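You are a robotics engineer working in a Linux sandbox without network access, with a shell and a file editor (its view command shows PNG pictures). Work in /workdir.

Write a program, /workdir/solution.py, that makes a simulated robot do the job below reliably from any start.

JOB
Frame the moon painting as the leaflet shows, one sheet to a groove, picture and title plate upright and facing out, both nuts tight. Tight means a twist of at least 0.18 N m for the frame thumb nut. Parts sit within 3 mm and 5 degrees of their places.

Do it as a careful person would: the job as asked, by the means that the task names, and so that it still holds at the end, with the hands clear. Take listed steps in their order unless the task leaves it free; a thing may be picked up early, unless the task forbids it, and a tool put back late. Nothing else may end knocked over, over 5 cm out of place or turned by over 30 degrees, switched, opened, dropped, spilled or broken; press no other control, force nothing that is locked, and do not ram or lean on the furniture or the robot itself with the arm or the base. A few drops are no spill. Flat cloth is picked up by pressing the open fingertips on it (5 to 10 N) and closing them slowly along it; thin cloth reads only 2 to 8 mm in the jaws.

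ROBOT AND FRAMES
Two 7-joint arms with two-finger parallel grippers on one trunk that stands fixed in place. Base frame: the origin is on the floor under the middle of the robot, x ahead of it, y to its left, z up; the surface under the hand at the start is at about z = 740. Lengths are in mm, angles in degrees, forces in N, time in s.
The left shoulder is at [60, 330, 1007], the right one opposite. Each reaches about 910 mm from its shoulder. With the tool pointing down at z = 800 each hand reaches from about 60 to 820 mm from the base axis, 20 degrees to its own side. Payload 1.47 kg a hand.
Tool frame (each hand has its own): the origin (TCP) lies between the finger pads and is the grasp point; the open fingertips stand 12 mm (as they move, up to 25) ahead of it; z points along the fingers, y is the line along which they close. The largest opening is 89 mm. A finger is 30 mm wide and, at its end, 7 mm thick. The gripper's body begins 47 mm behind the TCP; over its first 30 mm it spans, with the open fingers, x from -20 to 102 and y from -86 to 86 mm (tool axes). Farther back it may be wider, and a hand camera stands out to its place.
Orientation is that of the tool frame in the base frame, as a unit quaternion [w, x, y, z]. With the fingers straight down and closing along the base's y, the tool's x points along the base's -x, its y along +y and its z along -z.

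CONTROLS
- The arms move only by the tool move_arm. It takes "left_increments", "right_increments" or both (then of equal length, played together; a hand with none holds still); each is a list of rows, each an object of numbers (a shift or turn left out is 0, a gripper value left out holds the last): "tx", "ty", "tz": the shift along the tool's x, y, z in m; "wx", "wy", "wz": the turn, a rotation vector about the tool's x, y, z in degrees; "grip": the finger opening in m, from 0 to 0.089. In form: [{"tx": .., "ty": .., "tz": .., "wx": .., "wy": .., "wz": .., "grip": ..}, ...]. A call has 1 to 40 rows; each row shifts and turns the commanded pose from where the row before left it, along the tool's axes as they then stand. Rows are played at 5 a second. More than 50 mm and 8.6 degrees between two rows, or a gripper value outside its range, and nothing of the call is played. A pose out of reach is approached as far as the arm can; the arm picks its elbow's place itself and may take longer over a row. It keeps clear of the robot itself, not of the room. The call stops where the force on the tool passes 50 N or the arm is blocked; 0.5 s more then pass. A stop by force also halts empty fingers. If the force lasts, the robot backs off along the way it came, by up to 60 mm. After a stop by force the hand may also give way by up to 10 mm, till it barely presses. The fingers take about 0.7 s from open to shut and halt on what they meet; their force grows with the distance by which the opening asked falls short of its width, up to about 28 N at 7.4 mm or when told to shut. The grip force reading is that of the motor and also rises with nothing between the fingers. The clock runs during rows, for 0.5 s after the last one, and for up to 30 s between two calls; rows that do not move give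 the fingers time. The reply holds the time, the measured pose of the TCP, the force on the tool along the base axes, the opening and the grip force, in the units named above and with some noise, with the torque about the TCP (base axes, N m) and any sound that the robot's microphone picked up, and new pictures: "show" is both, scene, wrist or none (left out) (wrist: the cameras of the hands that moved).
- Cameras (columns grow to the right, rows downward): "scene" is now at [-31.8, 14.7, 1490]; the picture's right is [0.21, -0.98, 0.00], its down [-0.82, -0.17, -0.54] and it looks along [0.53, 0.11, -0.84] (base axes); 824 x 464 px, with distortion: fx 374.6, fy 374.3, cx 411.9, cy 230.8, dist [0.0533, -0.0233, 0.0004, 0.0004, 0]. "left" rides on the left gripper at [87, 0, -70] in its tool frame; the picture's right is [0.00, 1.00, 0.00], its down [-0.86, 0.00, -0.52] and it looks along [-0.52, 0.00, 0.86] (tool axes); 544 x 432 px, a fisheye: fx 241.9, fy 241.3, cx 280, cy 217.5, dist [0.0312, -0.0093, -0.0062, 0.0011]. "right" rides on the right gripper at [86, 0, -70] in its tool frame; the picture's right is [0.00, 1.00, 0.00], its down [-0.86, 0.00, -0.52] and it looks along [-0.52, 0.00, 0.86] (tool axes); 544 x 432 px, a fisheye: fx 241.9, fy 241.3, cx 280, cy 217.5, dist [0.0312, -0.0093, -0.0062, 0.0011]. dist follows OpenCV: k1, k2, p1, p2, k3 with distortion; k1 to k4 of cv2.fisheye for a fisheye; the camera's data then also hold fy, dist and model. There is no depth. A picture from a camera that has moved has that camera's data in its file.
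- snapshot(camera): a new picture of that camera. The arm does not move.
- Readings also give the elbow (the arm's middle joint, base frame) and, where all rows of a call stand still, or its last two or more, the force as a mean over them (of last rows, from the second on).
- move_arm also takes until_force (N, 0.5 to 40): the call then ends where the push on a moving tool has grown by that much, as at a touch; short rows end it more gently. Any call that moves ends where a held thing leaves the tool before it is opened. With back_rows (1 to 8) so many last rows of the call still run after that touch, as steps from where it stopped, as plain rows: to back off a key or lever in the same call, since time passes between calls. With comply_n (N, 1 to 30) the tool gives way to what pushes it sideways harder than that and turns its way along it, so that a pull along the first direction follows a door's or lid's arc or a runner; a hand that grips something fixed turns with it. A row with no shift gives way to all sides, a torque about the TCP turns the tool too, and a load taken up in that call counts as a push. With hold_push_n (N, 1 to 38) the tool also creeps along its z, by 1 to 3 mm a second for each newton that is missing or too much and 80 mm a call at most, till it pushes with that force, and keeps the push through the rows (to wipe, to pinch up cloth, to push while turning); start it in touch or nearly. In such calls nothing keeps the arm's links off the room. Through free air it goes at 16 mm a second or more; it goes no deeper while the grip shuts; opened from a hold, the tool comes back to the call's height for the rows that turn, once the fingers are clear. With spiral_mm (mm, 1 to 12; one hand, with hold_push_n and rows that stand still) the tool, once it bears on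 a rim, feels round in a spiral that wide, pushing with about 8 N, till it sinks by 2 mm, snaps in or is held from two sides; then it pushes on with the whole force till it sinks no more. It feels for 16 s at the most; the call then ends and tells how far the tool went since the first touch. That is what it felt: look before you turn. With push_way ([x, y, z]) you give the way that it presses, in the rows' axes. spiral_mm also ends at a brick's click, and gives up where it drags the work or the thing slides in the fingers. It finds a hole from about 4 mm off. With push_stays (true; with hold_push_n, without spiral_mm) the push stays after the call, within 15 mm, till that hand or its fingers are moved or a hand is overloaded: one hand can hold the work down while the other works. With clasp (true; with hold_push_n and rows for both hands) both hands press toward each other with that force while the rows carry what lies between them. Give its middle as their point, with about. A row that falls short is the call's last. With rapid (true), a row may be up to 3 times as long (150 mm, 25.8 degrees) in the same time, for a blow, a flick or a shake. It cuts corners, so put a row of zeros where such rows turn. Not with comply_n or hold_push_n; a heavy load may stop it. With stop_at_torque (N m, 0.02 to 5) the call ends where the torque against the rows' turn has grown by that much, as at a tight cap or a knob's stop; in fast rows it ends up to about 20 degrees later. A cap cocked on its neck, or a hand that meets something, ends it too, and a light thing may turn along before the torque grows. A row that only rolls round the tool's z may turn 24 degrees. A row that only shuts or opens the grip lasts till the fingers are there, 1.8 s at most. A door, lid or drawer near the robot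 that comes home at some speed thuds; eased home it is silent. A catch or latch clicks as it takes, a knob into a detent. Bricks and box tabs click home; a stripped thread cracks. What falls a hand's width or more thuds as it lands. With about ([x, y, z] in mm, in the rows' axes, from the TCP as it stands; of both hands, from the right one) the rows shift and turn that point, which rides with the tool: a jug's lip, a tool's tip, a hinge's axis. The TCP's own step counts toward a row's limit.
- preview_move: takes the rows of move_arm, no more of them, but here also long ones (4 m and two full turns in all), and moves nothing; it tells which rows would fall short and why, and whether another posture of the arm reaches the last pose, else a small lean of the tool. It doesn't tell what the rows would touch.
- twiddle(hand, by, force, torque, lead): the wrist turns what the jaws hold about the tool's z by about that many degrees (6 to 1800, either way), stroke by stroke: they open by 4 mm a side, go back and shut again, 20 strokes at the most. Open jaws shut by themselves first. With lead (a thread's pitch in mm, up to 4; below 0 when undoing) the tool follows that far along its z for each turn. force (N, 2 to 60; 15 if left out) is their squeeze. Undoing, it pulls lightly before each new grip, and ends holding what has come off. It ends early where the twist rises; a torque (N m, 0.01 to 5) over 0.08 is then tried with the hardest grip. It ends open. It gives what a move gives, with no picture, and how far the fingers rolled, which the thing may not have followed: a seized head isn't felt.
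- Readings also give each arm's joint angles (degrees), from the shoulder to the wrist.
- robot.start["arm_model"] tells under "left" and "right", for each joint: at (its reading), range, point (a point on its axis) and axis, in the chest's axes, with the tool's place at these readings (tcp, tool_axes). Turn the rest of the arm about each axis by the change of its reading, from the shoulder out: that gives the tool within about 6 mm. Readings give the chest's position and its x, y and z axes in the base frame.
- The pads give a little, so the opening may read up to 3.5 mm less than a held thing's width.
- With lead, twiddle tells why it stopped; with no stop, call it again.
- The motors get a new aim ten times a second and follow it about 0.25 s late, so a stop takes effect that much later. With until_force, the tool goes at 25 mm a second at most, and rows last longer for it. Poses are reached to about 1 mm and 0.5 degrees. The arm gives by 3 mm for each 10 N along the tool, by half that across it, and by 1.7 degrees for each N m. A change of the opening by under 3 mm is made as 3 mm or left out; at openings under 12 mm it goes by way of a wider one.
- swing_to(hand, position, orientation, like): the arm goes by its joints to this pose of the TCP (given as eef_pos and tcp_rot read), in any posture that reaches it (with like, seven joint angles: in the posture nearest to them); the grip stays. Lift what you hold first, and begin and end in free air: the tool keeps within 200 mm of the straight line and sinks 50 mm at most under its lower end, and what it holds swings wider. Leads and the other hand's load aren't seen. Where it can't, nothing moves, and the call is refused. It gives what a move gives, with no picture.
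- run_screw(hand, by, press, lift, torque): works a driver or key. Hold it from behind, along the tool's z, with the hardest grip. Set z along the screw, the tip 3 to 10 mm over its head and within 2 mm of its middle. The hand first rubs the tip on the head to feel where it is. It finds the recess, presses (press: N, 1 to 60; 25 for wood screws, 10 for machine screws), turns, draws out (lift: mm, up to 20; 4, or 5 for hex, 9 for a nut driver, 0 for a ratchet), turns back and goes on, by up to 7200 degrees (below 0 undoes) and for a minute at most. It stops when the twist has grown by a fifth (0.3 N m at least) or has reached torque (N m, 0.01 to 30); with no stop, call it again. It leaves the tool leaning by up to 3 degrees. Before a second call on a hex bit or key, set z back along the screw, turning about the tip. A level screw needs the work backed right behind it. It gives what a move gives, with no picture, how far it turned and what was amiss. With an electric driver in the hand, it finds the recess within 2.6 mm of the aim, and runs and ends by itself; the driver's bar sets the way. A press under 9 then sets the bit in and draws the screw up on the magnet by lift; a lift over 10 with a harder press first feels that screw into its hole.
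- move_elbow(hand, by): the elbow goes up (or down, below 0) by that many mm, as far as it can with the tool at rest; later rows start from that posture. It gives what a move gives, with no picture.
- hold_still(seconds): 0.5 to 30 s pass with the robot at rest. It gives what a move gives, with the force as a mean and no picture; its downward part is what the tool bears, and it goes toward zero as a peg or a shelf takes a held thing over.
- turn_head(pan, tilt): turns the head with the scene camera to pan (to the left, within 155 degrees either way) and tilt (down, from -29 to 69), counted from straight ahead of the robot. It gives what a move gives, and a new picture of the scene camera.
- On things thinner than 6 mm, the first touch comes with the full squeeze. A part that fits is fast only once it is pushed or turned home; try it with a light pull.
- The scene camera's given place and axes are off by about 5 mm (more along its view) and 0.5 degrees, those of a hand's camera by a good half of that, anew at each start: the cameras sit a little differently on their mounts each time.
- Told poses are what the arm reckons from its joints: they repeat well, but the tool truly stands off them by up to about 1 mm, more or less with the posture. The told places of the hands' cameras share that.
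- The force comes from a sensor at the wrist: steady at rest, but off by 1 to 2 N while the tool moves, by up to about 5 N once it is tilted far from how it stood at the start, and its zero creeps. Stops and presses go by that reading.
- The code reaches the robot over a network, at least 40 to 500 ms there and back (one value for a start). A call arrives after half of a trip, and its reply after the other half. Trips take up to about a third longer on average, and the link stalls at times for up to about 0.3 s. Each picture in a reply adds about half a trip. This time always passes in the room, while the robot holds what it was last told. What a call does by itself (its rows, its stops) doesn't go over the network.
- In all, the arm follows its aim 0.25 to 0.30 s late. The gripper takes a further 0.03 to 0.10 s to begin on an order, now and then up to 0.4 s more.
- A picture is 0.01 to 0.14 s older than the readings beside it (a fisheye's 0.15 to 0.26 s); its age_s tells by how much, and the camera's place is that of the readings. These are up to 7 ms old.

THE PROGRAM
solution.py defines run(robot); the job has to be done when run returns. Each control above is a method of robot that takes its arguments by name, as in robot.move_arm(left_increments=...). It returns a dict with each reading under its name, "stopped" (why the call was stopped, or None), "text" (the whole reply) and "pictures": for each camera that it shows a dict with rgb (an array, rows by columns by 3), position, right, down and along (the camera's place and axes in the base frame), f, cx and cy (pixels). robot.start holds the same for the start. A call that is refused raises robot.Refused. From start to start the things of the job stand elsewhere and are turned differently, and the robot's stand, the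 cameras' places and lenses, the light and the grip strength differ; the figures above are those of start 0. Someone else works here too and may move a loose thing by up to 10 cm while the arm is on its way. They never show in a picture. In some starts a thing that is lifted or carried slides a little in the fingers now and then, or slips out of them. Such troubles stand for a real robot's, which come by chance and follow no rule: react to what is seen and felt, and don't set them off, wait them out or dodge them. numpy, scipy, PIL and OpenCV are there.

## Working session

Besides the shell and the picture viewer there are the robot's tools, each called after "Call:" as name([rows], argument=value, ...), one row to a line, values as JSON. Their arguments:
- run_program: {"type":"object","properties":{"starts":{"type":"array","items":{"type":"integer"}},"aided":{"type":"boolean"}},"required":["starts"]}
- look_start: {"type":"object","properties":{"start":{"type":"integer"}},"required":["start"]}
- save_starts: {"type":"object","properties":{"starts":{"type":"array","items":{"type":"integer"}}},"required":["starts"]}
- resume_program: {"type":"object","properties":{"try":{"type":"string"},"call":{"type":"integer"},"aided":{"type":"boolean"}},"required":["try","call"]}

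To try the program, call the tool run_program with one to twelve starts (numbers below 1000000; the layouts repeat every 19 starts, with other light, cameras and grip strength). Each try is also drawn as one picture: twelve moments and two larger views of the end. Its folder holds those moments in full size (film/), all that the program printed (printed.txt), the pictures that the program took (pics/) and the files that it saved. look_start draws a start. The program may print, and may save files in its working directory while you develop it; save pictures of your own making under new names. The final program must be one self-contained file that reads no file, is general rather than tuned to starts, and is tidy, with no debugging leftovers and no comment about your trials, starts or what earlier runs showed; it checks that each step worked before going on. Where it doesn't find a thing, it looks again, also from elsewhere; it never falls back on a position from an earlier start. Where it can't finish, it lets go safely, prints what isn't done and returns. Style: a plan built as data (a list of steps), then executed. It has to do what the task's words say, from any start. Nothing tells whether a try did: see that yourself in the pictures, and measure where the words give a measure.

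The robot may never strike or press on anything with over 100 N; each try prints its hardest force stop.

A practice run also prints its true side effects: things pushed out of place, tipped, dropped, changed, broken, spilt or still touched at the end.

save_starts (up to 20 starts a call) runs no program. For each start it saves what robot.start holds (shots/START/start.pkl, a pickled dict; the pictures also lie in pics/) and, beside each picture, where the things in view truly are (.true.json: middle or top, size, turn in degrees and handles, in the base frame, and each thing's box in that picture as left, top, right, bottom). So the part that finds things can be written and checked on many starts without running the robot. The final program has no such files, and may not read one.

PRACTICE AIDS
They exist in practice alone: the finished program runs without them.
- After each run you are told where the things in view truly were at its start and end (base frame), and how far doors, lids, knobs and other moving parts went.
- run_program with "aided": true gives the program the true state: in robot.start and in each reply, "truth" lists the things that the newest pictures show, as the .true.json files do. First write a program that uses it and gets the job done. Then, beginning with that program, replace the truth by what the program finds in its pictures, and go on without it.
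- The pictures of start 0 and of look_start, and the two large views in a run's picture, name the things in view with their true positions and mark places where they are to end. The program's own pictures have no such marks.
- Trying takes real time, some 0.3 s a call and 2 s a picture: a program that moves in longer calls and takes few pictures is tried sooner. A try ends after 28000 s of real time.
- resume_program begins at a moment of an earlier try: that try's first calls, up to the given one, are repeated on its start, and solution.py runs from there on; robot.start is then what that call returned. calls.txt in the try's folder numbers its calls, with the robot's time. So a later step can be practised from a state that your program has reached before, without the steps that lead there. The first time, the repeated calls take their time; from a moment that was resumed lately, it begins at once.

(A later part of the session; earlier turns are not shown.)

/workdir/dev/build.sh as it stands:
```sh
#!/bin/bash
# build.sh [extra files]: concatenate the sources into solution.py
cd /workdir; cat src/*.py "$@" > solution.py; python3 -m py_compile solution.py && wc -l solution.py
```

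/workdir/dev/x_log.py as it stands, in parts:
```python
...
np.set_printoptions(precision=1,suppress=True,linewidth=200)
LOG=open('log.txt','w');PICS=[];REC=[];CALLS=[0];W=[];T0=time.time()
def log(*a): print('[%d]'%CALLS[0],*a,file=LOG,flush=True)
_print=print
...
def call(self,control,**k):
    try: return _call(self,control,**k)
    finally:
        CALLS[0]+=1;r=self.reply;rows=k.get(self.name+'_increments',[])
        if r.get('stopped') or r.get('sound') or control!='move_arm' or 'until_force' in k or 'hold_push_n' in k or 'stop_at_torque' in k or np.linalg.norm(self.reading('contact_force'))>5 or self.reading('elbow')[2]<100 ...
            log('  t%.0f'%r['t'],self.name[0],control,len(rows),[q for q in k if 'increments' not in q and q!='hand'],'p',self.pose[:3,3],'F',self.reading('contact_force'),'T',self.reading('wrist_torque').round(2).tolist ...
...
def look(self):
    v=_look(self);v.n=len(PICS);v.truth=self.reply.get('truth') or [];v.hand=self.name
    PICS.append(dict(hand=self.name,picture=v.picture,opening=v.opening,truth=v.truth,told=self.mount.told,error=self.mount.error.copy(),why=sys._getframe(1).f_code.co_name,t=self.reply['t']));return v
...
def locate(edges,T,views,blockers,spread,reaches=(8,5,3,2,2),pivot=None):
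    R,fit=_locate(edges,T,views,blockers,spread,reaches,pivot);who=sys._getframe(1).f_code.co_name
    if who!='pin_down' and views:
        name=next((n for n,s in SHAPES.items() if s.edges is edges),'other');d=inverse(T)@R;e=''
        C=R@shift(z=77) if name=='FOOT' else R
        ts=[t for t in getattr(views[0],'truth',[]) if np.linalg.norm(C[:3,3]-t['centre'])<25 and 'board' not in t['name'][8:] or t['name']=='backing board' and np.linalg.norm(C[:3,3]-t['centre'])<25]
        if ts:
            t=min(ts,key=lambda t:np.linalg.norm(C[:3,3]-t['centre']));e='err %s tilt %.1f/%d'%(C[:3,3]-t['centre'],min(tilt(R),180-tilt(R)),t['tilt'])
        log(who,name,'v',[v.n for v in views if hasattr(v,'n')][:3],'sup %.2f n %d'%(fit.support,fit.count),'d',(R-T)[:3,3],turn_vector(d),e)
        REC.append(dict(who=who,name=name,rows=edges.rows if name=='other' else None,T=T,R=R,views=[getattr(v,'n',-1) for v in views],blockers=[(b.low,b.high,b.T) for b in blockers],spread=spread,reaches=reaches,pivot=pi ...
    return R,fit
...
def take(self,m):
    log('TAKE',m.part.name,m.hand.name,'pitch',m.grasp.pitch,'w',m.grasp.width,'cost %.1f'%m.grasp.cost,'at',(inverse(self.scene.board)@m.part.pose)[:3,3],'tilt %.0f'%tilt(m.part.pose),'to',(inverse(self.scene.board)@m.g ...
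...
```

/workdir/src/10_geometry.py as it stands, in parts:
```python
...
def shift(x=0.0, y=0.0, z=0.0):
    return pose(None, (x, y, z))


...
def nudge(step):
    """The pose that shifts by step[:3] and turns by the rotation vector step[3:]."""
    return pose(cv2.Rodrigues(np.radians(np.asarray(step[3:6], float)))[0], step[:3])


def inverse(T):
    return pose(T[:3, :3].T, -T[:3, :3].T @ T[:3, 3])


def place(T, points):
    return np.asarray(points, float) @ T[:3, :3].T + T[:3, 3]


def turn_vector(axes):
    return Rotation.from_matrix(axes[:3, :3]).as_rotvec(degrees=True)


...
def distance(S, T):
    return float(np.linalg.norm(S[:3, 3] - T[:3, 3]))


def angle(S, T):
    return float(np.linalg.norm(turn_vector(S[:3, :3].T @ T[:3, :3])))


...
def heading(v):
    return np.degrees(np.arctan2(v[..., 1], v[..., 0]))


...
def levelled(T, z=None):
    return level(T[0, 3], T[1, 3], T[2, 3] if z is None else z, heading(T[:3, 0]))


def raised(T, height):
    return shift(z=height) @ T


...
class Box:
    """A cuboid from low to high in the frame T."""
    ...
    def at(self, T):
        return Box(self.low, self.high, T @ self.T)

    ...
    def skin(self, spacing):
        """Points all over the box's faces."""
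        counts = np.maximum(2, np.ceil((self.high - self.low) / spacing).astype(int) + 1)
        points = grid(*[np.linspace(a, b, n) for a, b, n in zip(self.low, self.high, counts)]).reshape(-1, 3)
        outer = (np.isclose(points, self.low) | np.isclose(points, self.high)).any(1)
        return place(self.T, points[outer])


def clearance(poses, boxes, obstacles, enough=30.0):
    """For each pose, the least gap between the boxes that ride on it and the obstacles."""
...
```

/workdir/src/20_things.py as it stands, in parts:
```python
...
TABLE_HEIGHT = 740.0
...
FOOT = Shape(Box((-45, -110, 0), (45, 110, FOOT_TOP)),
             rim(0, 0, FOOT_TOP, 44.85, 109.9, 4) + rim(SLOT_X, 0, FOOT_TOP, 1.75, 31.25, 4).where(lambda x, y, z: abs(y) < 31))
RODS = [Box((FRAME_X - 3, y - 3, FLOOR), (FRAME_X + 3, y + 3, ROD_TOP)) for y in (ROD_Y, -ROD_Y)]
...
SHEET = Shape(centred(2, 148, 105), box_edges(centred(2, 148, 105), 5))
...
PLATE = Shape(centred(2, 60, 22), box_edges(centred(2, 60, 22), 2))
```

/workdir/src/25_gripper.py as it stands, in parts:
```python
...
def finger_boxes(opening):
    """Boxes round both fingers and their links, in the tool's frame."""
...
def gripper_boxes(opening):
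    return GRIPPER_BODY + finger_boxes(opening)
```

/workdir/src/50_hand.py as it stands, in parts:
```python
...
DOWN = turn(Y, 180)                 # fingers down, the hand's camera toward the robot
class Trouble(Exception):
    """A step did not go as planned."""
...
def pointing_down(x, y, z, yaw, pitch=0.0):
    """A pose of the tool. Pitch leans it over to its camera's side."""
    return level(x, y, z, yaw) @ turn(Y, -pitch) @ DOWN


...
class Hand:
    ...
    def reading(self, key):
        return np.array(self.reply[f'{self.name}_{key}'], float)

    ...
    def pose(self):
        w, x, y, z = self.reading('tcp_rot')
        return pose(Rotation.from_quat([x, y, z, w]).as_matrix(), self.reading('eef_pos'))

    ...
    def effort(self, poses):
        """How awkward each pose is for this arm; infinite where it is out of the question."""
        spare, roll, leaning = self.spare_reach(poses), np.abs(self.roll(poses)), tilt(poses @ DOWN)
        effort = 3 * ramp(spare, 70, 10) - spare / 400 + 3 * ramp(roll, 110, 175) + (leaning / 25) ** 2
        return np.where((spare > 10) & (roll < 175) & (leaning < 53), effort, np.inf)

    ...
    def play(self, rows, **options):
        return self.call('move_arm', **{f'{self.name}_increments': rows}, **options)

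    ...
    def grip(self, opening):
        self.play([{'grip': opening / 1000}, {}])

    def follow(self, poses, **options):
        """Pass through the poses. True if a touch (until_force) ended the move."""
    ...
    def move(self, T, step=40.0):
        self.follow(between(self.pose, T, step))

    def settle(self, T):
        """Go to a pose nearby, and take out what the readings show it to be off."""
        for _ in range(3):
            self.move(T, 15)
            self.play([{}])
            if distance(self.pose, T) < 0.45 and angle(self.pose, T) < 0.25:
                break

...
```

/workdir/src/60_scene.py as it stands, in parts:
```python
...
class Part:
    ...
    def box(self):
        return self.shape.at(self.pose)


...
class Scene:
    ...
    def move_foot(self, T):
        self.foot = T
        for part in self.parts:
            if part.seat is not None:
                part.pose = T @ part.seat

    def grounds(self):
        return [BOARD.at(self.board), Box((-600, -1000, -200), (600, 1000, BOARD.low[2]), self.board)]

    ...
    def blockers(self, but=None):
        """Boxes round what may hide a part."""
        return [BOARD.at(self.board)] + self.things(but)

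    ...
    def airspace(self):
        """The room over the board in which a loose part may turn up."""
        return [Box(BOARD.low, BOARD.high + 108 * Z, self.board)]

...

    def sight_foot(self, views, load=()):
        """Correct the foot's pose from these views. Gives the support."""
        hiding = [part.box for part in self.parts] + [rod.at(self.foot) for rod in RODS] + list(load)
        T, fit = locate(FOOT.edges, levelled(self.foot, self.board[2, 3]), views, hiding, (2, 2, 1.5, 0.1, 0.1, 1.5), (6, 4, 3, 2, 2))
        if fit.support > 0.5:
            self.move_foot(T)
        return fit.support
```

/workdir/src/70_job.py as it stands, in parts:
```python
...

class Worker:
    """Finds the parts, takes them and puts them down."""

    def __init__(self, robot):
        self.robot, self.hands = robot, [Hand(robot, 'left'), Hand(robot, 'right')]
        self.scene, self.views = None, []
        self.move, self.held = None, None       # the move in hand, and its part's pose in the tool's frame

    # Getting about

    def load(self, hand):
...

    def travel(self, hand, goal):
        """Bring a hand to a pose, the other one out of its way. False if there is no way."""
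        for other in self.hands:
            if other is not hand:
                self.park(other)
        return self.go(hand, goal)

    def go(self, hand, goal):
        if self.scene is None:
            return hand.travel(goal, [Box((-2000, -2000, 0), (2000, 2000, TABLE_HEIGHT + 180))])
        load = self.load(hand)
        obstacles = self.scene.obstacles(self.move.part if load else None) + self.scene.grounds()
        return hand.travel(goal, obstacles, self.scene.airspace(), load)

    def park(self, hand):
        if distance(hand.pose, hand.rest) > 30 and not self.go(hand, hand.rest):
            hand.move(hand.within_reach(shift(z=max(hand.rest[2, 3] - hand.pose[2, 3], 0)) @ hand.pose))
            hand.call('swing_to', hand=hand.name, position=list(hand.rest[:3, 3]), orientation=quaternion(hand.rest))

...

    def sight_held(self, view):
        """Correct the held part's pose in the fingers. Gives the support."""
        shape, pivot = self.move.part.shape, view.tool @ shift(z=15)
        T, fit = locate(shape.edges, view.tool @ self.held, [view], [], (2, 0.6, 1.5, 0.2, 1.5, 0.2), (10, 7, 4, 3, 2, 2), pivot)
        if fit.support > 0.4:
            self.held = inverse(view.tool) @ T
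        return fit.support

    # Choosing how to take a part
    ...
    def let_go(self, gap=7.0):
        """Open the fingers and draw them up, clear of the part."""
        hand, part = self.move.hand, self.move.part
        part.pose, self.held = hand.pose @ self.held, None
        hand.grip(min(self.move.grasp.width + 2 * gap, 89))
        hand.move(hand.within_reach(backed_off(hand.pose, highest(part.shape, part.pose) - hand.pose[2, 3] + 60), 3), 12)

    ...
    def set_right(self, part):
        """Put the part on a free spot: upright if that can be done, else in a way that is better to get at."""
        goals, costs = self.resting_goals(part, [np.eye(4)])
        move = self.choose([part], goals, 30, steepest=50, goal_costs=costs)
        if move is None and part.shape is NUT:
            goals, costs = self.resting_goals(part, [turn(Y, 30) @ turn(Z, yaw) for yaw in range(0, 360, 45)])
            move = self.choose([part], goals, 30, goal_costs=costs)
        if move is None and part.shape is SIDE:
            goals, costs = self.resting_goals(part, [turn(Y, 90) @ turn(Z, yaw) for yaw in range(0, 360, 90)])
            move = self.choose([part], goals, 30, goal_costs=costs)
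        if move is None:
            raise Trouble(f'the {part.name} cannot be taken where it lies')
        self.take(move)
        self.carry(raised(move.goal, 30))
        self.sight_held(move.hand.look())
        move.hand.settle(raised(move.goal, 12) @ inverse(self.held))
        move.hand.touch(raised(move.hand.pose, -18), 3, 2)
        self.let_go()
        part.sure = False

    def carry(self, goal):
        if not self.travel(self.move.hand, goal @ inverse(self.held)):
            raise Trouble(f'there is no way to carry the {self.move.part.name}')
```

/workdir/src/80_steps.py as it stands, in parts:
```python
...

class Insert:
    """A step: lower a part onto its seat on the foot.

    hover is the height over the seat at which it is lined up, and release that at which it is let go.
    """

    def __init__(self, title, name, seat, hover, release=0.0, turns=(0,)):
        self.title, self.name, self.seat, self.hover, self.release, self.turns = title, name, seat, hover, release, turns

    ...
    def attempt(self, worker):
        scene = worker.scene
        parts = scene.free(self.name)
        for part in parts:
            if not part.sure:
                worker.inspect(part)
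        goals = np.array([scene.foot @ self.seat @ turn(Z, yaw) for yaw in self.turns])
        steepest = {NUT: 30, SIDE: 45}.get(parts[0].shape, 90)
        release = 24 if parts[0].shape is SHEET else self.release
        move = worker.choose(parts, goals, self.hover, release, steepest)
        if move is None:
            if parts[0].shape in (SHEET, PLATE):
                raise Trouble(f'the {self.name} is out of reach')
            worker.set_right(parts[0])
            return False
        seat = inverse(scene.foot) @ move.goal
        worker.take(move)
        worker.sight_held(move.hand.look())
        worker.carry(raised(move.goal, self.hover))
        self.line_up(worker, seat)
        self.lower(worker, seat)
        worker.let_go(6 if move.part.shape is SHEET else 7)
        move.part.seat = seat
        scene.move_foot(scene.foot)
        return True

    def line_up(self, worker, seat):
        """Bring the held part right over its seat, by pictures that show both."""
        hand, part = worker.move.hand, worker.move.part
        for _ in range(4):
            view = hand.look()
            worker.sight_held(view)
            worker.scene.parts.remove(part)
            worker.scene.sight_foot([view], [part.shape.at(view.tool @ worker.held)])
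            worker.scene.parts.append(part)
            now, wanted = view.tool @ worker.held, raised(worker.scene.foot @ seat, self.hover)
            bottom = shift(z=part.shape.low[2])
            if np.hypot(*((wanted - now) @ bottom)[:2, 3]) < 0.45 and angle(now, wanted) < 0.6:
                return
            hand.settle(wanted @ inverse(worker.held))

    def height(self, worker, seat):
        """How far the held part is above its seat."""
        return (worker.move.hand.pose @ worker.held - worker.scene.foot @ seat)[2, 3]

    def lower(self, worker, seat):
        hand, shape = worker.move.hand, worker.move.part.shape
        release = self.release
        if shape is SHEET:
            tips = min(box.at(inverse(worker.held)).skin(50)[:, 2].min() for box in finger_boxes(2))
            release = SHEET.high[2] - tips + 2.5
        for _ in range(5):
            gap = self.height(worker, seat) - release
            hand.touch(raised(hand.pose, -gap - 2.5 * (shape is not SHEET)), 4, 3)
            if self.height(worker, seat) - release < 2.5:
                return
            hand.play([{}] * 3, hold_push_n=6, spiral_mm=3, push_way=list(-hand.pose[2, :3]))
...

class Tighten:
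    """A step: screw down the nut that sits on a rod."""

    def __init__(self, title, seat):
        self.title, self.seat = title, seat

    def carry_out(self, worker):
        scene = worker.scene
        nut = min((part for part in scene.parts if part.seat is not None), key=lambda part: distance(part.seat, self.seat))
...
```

View /workdir/runs/023_start3/film.png

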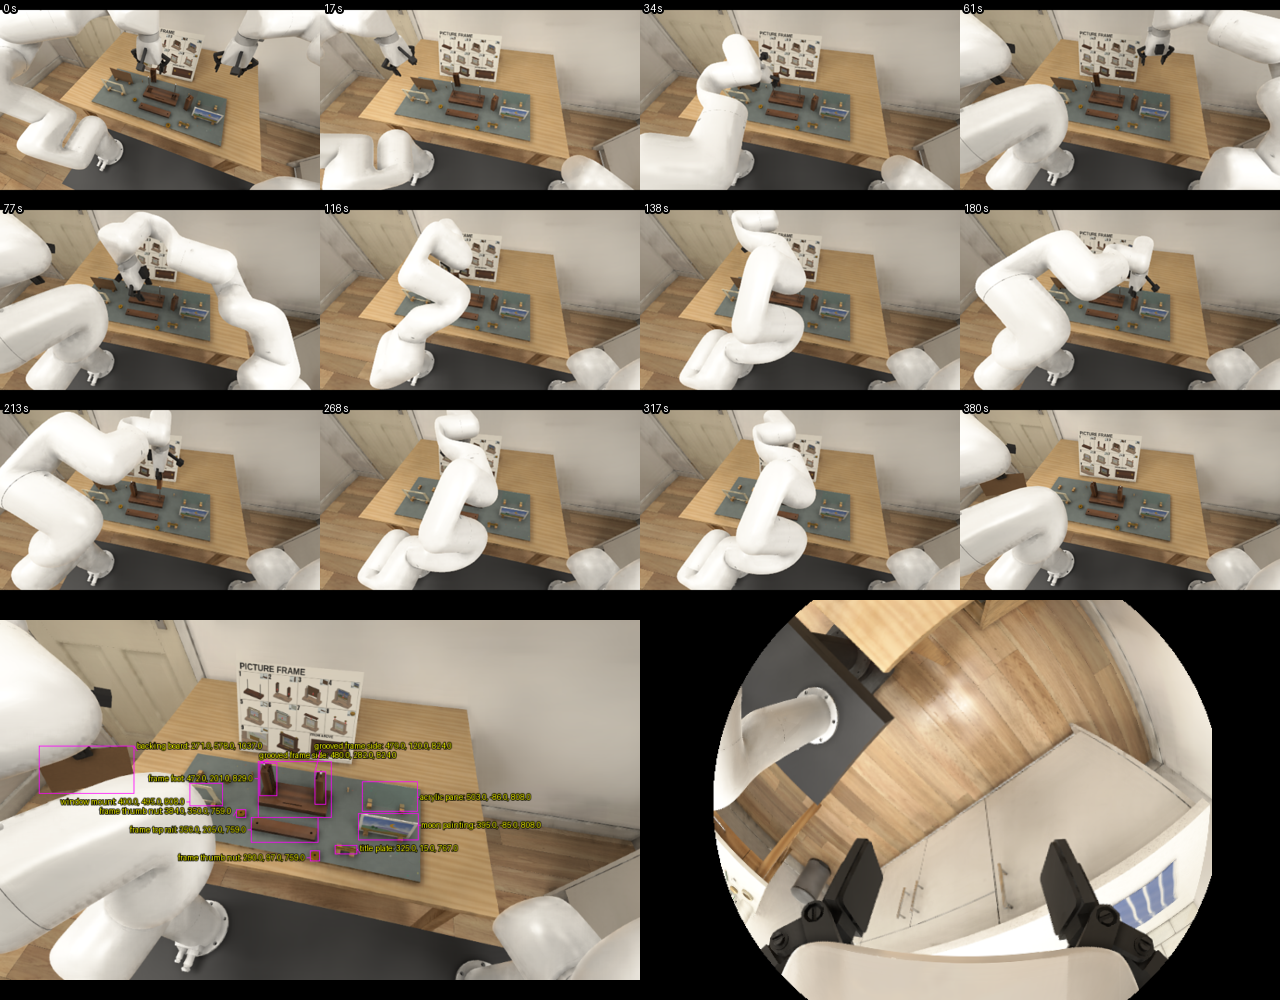

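View /tmp/a.png

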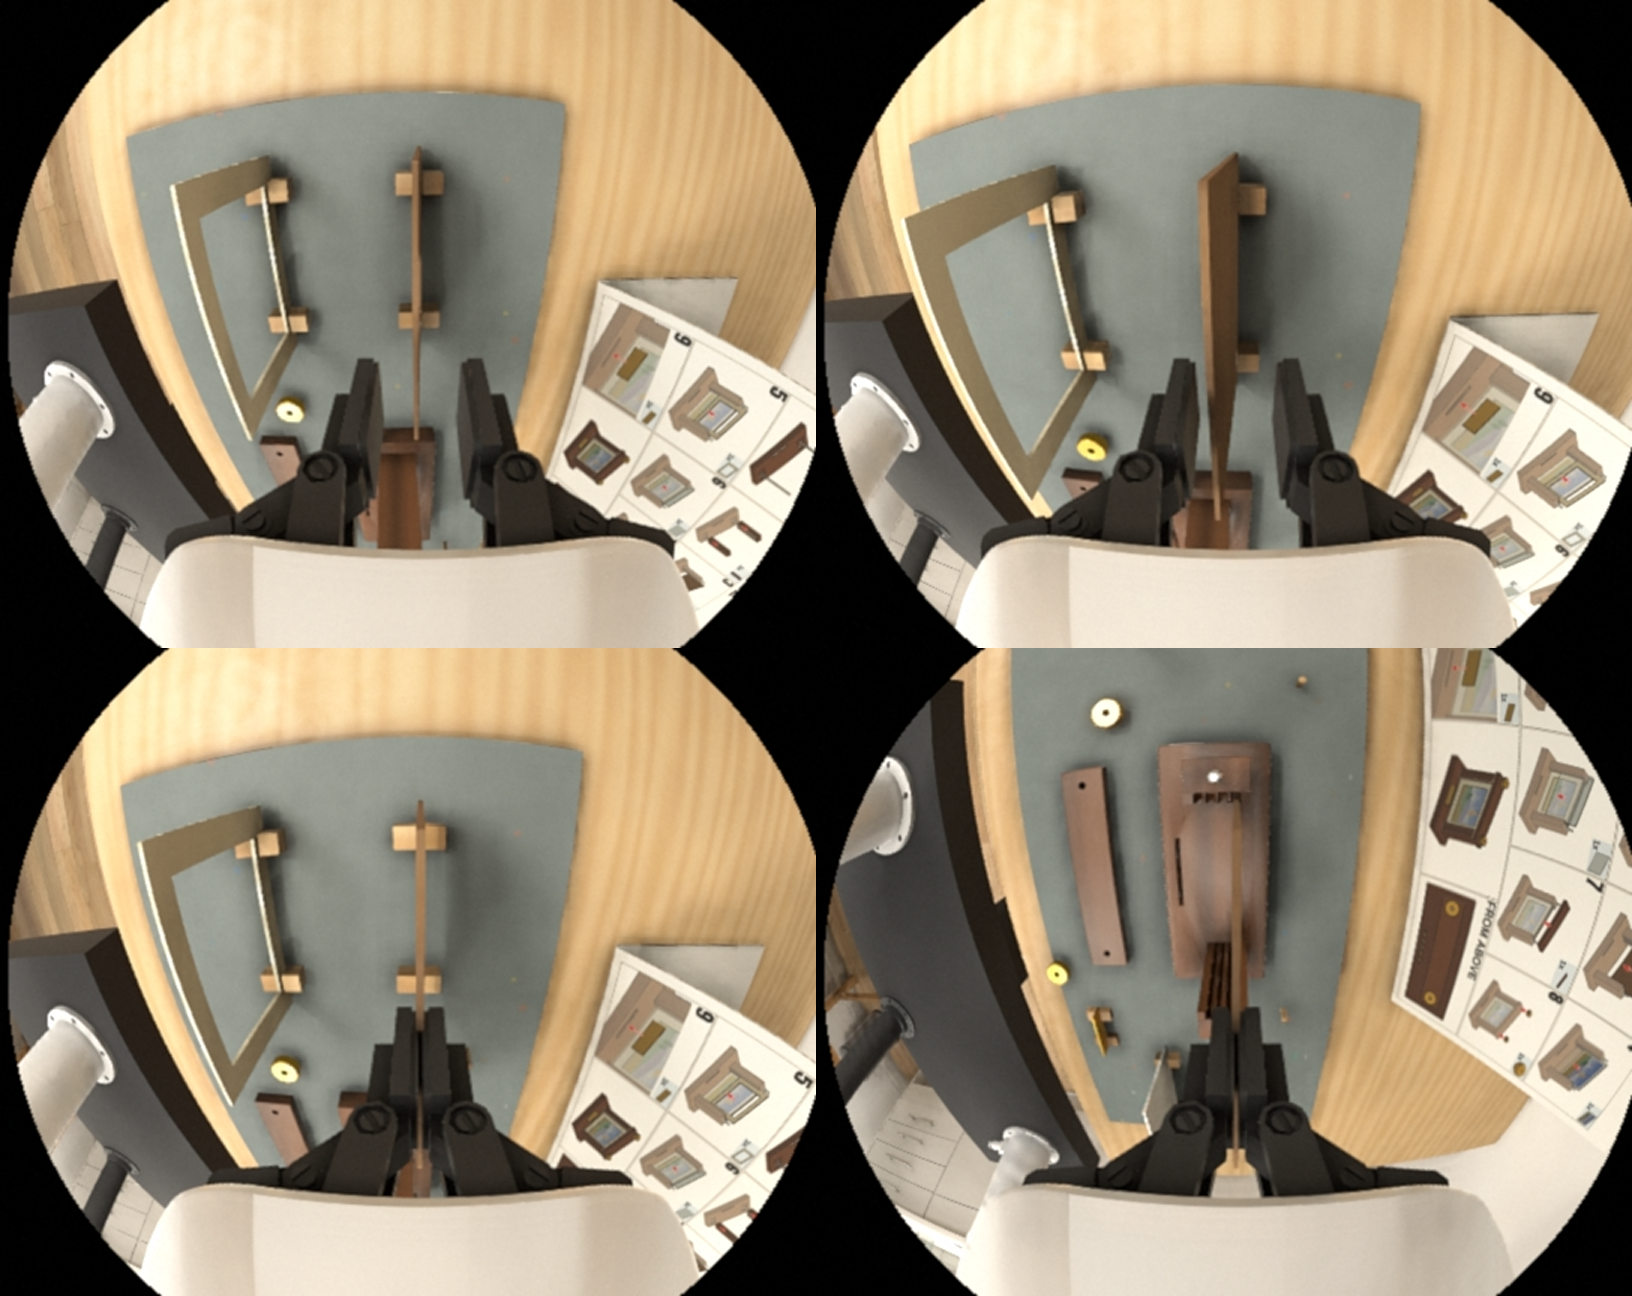

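```bash
cd /workdir && python3 - <<'EOF'
import re
p='src/70_job.py';s=open(p).read()
s=s.replace('''    def travel(self, hand, goal):
        """Bring a hand to a pose, the other one out of its way. False if there is no way."""
        for other in self.hands:
            if other is not hand:
                self.park(other)
        return self.go(hand, goal)

    def go(self, hand, goal):
        if self.scene is None:
            return hand.travel(goal, [Box((-2000, -2000, 0), (2000, 2000, TABLE_HEIGHT + 180))])
        load = self.load(hand)
        obstacles = self.scene.obstacles(self.move.part if load else None) + self.scene.grounds()
        return hand.travel(goal, obstacles, self.scene.airspace(), load)
''','''    def other(self, hand):
        return self.hands[hand is self.hands[0]]

    def bulk(self, hand):
        """Boxes round a hand and what it holds."""
        return [box.at(hand.pose) for box in gripper_boxes(hand.opening) + self.load(hand)]

    def travel(self, hand, goal):
        """Bring a hand to a pose, the other one out of its way. False if there is no way."""
        self.park(self.other(hand))
        return self.go(hand, goal)

    def go(self, hand, goal):
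        if self.scene is None:
            return hand.travel(goal, [Box((-2000, -2000, 0), (2000, 2000, TABLE_HEIGHT + 180))])
        obstacles = self.scene.obstacles(None if self.held is None else self.move.part) + self.scene.grounds()
        return hand.travel(goal, obstacles + self.bulk(self.other(hand)), self.scene.airspace(), self.load(hand))
''')
s=s.replace('''    def sight_held(self, view):
        """Correct the held part's pose in the fingers. Gives the support."""
        shape, pivot = self.move.part.shape, view.tool @ shift(z=15)
        T, fit = locate(shape.edges, view.tool @ self.held, [view], [], (2, 0.6, 1.5, 0.2, 1.5, 0.2), (10, 7, 4, 3, 2, 2), pivot)
        if fit.support > 0.4:
            self.held = inverse(view.tool) @ T
        return fit.support
''','''    def sight_held(self, views):
        """Correct the held part's pose in the fingers. The first view is that of the hand that holds it."""
        tool, shape = views[0].tool, self.move.part.shape
        pivot, hiding = tool @ shift(z=15), [*views[0].blockers, *self.scene.blockers(self.move.part)]
        best = (0.0, None)
        for x, z, by in SLIDES:
            start = pivot @ nudge((x, 0, z, 0, by, 0)) @ inverse(pivot) @ tool @ self.held
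            T, fit = locate(shape.edges, start, views, hiding, (2, 0.6, 1.5, 0.2, 1.5, 0.2), (10, 7, 4, 3, 2, 2), pivot)
            if fit.support > best[0] + 0.05:
                best = (fit.support, T)
            if best[0] > 0.7:
                break
        if best[0] > 0.4:
            self.held = inverse(tool) @ best[1]

    def watch(self, T):
        """Bring the free hand to where its camera faces the frame and looks at T. False if that cannot be done."""
        hand, poses, costs = self.other(self.move.hand), [], []
        for aside, pitch, away in itertools.product(range(0, 61, 15), (15, 25, 35), (220, 260, 300)):
            tool = pointing_down(0, 0, 0, heading(self.scene.foot[:3, 0]) - hand.sign * aside, pitch)
            poses.append(shift(*T[:3, 3] - place(tool @ hand.mount.told, away * Z)) @ tool)
            costs.append(aside / 30 + away / 80)
        costs = hand.effort(np.array(poses)) + costs
        crowd = [box.at(shift(z=-down)) for box in self.bulk(self.move.hand) for down in (0, 100)] + self.scene.obstacles()
        costs[clearance(poses, gripper_boxes(89), crowd, 40) < 35] = np.inf
        if any(self.go(hand, poses[n]) for n in np.argsort(costs)[:10] if costs[n] < np.inf):
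            hand.grip(89)
            return True
        return False
''')
s=s.replace('''        self.sight_held(move.hand.look())
        move.hand.settle(raised(move.goal, 12)''','''        self.sight_held([move.hand.look()])
        move.hand.settle(raised(move.goal, 12)''')
s=s.replace('''

class Worker:''','''# How a part may have slid in the fingers: along the tool's x and z, and about its y.
SLIDES = ((0, 0, 0), (0, 5, 0), (0, 0, 6), (0, 0, -6), (5, 0, 0), (-5, 0, 0), (0, 6, 12), (0, 6, -12))


class Worker:''',1)
open(p,'w').write(s)

p='src/60_scene.py';s=open(p).read()
i=s.index('    def sight_foot')
s=s[:i]+'''    def frame_in(self, views, hiding, edges=FOOT.edges):
        """The pose in which the views show the foot, and the support."""
        hiding = [part.box for part in self.parts if part.seat is not None] + [rod.at(self.foot) for rod in RODS] + hiding
        T, fit = locate(edges, levelled(self.foot, self.board[2, 3]), views, hiding, (2, 2, 1.5, 0.1, 0.1, 1.5), (6, 4, 3, 2, 2))
        return T, fit.support

    def sight_foot(self, views, hiding=()):
        """Correct the foot's pose from these views."""
        T, support = self.frame_in(views, list(hiding))
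        if support > 0.5:
            self.move_foot(T)

    def anchored(self, view, hiding):
        """The view, shifted so that it shows the frame where it is known to be."""
        T, support = self.frame_in([view], hiding)
        if support > 0.5:
            view.told = self.foot @ inverse(T) @ view.told
        return view


'''
open(p,'w').write(s)

p='src/80_steps.py';s=open(p).read()
i=s.index('        worker.take(move)');j=s.index('class Tighten')
s=s[:i]+'''        worker.take(move)
        worker.carry(raised(move.goal, self.hover))
        watched = move.part.shape is SHEET and worker.watch(raised(move.goal, self.hover - 40))
        for x, y in RETRIES:
            self.line_up(worker, seat, watched)
            if self.lower(worker, shift(x, y) @ seat):
                break
            move.hand.move(raised(move.hand.pose, self.hover - self.height(worker, seat)), 8)
        else:
            raise Trouble(f'the {self.name} does not go in')
        worker.let_go(6 if move.part.shape is SHEET else 7)
        move.part.seat = seat
        scene.move_foot(scene.foot)
        move.hand.look()
        return True

    def line_up(self, worker, seat, watched):
        """Bring the held part over its seat, by pictures that show both."""
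        scene, hand = worker.scene, worker.move.hand
        for _ in range(4):
            views = [hand.look()]
            scene.sight_foot(views, [box.at(hand.pose) for box in worker.load(hand)])
            if watched:
                views.append(scene.anchored(worker.other(hand).look(), worker.bulk(hand)))
            worker.sight_held(views)
            wanted = raised(scene.foot @ seat, self.hover) @ inverse(worker.held)
            if distance(hand.pose, wanted) < 2 and angle(hand.pose, wanted) < 1:
                return
            hand.settle(wanted)

    def height(self, worker, seat):
        """How far the held part is above its seat."""
        return (worker.move.hand.pose @ worker.held - worker.scene.foot @ seat)[2, 3]

    def lower(self, worker, seat):
        """Lower the held part to where it can be let go. False if it meets something before that."""
        hand, shape, release = worker.move.hand, worker.move.part.shape, self.release
        goal = worker.scene.foot @ seat @ inverse(worker.held)
        if shape is SHEET:
            tips = min(box.at(inverse(worker.held)).skin(50)[:, 2].min() for box in finger_boxes(14))
            release = SHEET.high[2] - tips + 2
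        for _ in range(3):
            heights = np.arange(release - 2.5 * (shape is not SHEET), self.height(worker, seat), 3)[::-1]
            hand.follow([raised(goal, height) for height in heights], until_force=3)
            if self.height(worker, seat) - release < 2.5:
                return True
            if shape in (SHEET, PLATE):
                break
            hand.play([{}] * 3, hold_push_n=6, spiral_mm=3, push_way=list(-hand.pose[2, :3]))
            goal = raised(hand.pose, -self.height(worker, seat))
        return False


'''+s[j:]
s=s.replace('''class Insert:''','''RETRIES = ((0, 0), (0, 0), (0, 1.2), (0, -1.2), (0.8, 0), (-0.8, 0))     # shifts of the aim from one try to the next


class Insert:''')
open(p,'w').write(s)

p='dev/x_log.py';s=open(p).read()
s=s.replace("LOG=open('log.txt','w');","LOG=open('log.txt','w');ALL=open('all.txt','w');")
s=s.replace("        if r.get('stopped') or r.get('sound')","        _print(CALLS[0],self.name[0],sys._getframe(2).f_code.co_name,sys._getframe(3).f_code.co_name,len(rows),np.round(self.pose[:3,3],1).tolist(),np.round(turn_vector(self.pose@DOWN),2).tolist(),self.reading('joint angles').round().tolist(),file=ALL,flush=True)\n        if r.get('stopped') or r.get('sound')")
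s=s.replace("if who!='pin_down' and views:","if who=='frame_in': who=sys._getframe(2).f_code.co_name\n    if who!='pin_down' and views:")
open(p,'w').write(s)
EOF
dev/build.sh dev/x_log.py
```

```text
1603 solution.py
```

Call:
run_program(starts=[3,9], aided=true)

```text
start 3: the program ran to its end; ended at 601 s after 178 calls; force stops 0; side effects: frame side1 is still touched; picture: runs/024_start3/film.png
truly, at the start (base frame, mm): frame foot middle [471.0, 204.0, 829.0], turned -90.0 degrees; grooved frame side middle [579.0, 298.0, 808.0], turned -168.0 degrees; grooved frame side middle [441.0, 25.0, 808.0], turned 64.0 degrees; backing board middle [501.0, 494.0, 808.0], turned -90.0 degrees; moon painting middle [396.0, -85.0, 808.0], turned -90.0 degrees; window mount middle [401.0, 495.0, 808.0], turned -90.0 degrees; acrylic pane middle [501.0, -86.0, 808.0], turned -90.0 degrees; frame top rail middle [356.0, 205.0, 759.0], turned -90.0 degrees; title plate middle [325.0, 15.0, 767.0], turned -90.0 degrees; frame thumb nut middle [384.0, 350.0, 759.0], turned -100.0 degrees; frame thumb nut middle [290.0, 97.0, 759.0], turned -7.0 degrees; picture frame board middle [441.0, 204.0, 757.0], turned -90.0 degrees; picture frame leaflet middle [762.0, 257.0, 873.0], turned -88.0 degrees
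truly, at the end (base frame, mm): frame foot middle [460.0, 178.0, 829.0], turned -73.0 degrees; grooved frame side middle [443.0, 258.0, 824.0], turned -73.0 degrees; grooved frame side middle [284.0, 566.0, 1053.0], turned 130.0 degrees; backing board middle [500.0, 494.0, 808.0], turned -90.0 degrees; moon painting middle [395.0, -85.0, 808.0], turned -90.0 degrees; window mount middle [400.0, 495.0, 808.0], turned -90.0 degrees; acrylic pane middle [504.0, -86.0, 808.0], turned -90.0 degrees; frame top rail middle [357.0, 205.0, 759.0], turned -90.0 degrees; title plate middle [325.0, 15.0, 767.0], turned -90.0 degrees; frame thumb nut middle [384.0, 350.0, 759.0], turned -100.0 degrees; frame thumb nut middle [290.0, 97.0, 759.0], turned -7.0 degrees
Stopped: the side does not go in. Not done: right side, backing board, painting, mount, pane, top rail, left nut, left nut tight, right nut, right nut tight, title plate.

start 9: the program ran to its end; ended at 325 s after 187 calls; force stops 0; side effects: frame backing is still touched; picture: runs/024_start9/film.png
truly, at the start (base frame, mm): frame foot middle [520.0, 135.0, 829.0], turned -93.0 degrees; grooved frame side middle [396.0, 353.0, 808.0], turned 33.0 degrees; grooved frame side middle [614.0, 14.0, 808.0], turned -39.0 degrees; backing board middle [560.0, 424.0, 808.0], turned -93.0 degrees; moon painting middle [434.0, -151.0, 808.0], turned -93.0 degrees; window mount middle [460.0, 428.0, 808.0], turned -93.0 degrees; acrylic pane middle [540.0, -156.0, 808.0], turned -93.0 degrees; frame top rail middle [405.0, 140.0, 759.0], turned -93.0 degrees; title plate middle [367.0, -48.0, 767.0], turned -93.0 degrees; frame thumb nut middle [471.0, 289.0, 759.0], turned 88.0 degrees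; frame thumb nut middle [325.0, -22.0, 759.0], turned 128.0 degrees; picture frame board middle [490.0, 137.0, 757.0], turned -93.0 degrees
truly, at the end (base frame, mm): frame foot middle [526.0, 131.0, 829.0], turned -96.0 degrees; grooved frame side middle [543.0, 211.0, 824.0], turned -96.0 degrees; grooved frame side middle [525.0, 49.0, 824.0], turned 85.0 degrees; backing board middle [279.0, 570.0, 1033.0], turned -50.0 degrees; moon painting middle [433.0, -151.0, 808.0], turned -93.0 degrees; window mount middle [459.0, 428.0, 808.0], turned -93.0 degrees; acrylic pane middle [541.0, -156.0, 808.0], turned -93.0 degrees; frame top rail middle [405.0, 140.0, 759.0], turned -93.0 degrees; title plate middle [367.0, -48.0, 767.0], turned -93.0 degrees; frame thumb nut middle [471.0, 289.0, 759.0], turned 88.0 degrees; frame thumb nut middle [325.0, -22.0, 759.0], turned 128.0 degrees
Stopped: the backing board does not go in. Not done: backing board, painting, mount, pane, top rail, left nut, left nut tight, right nut, right nut tight, title plate.
```

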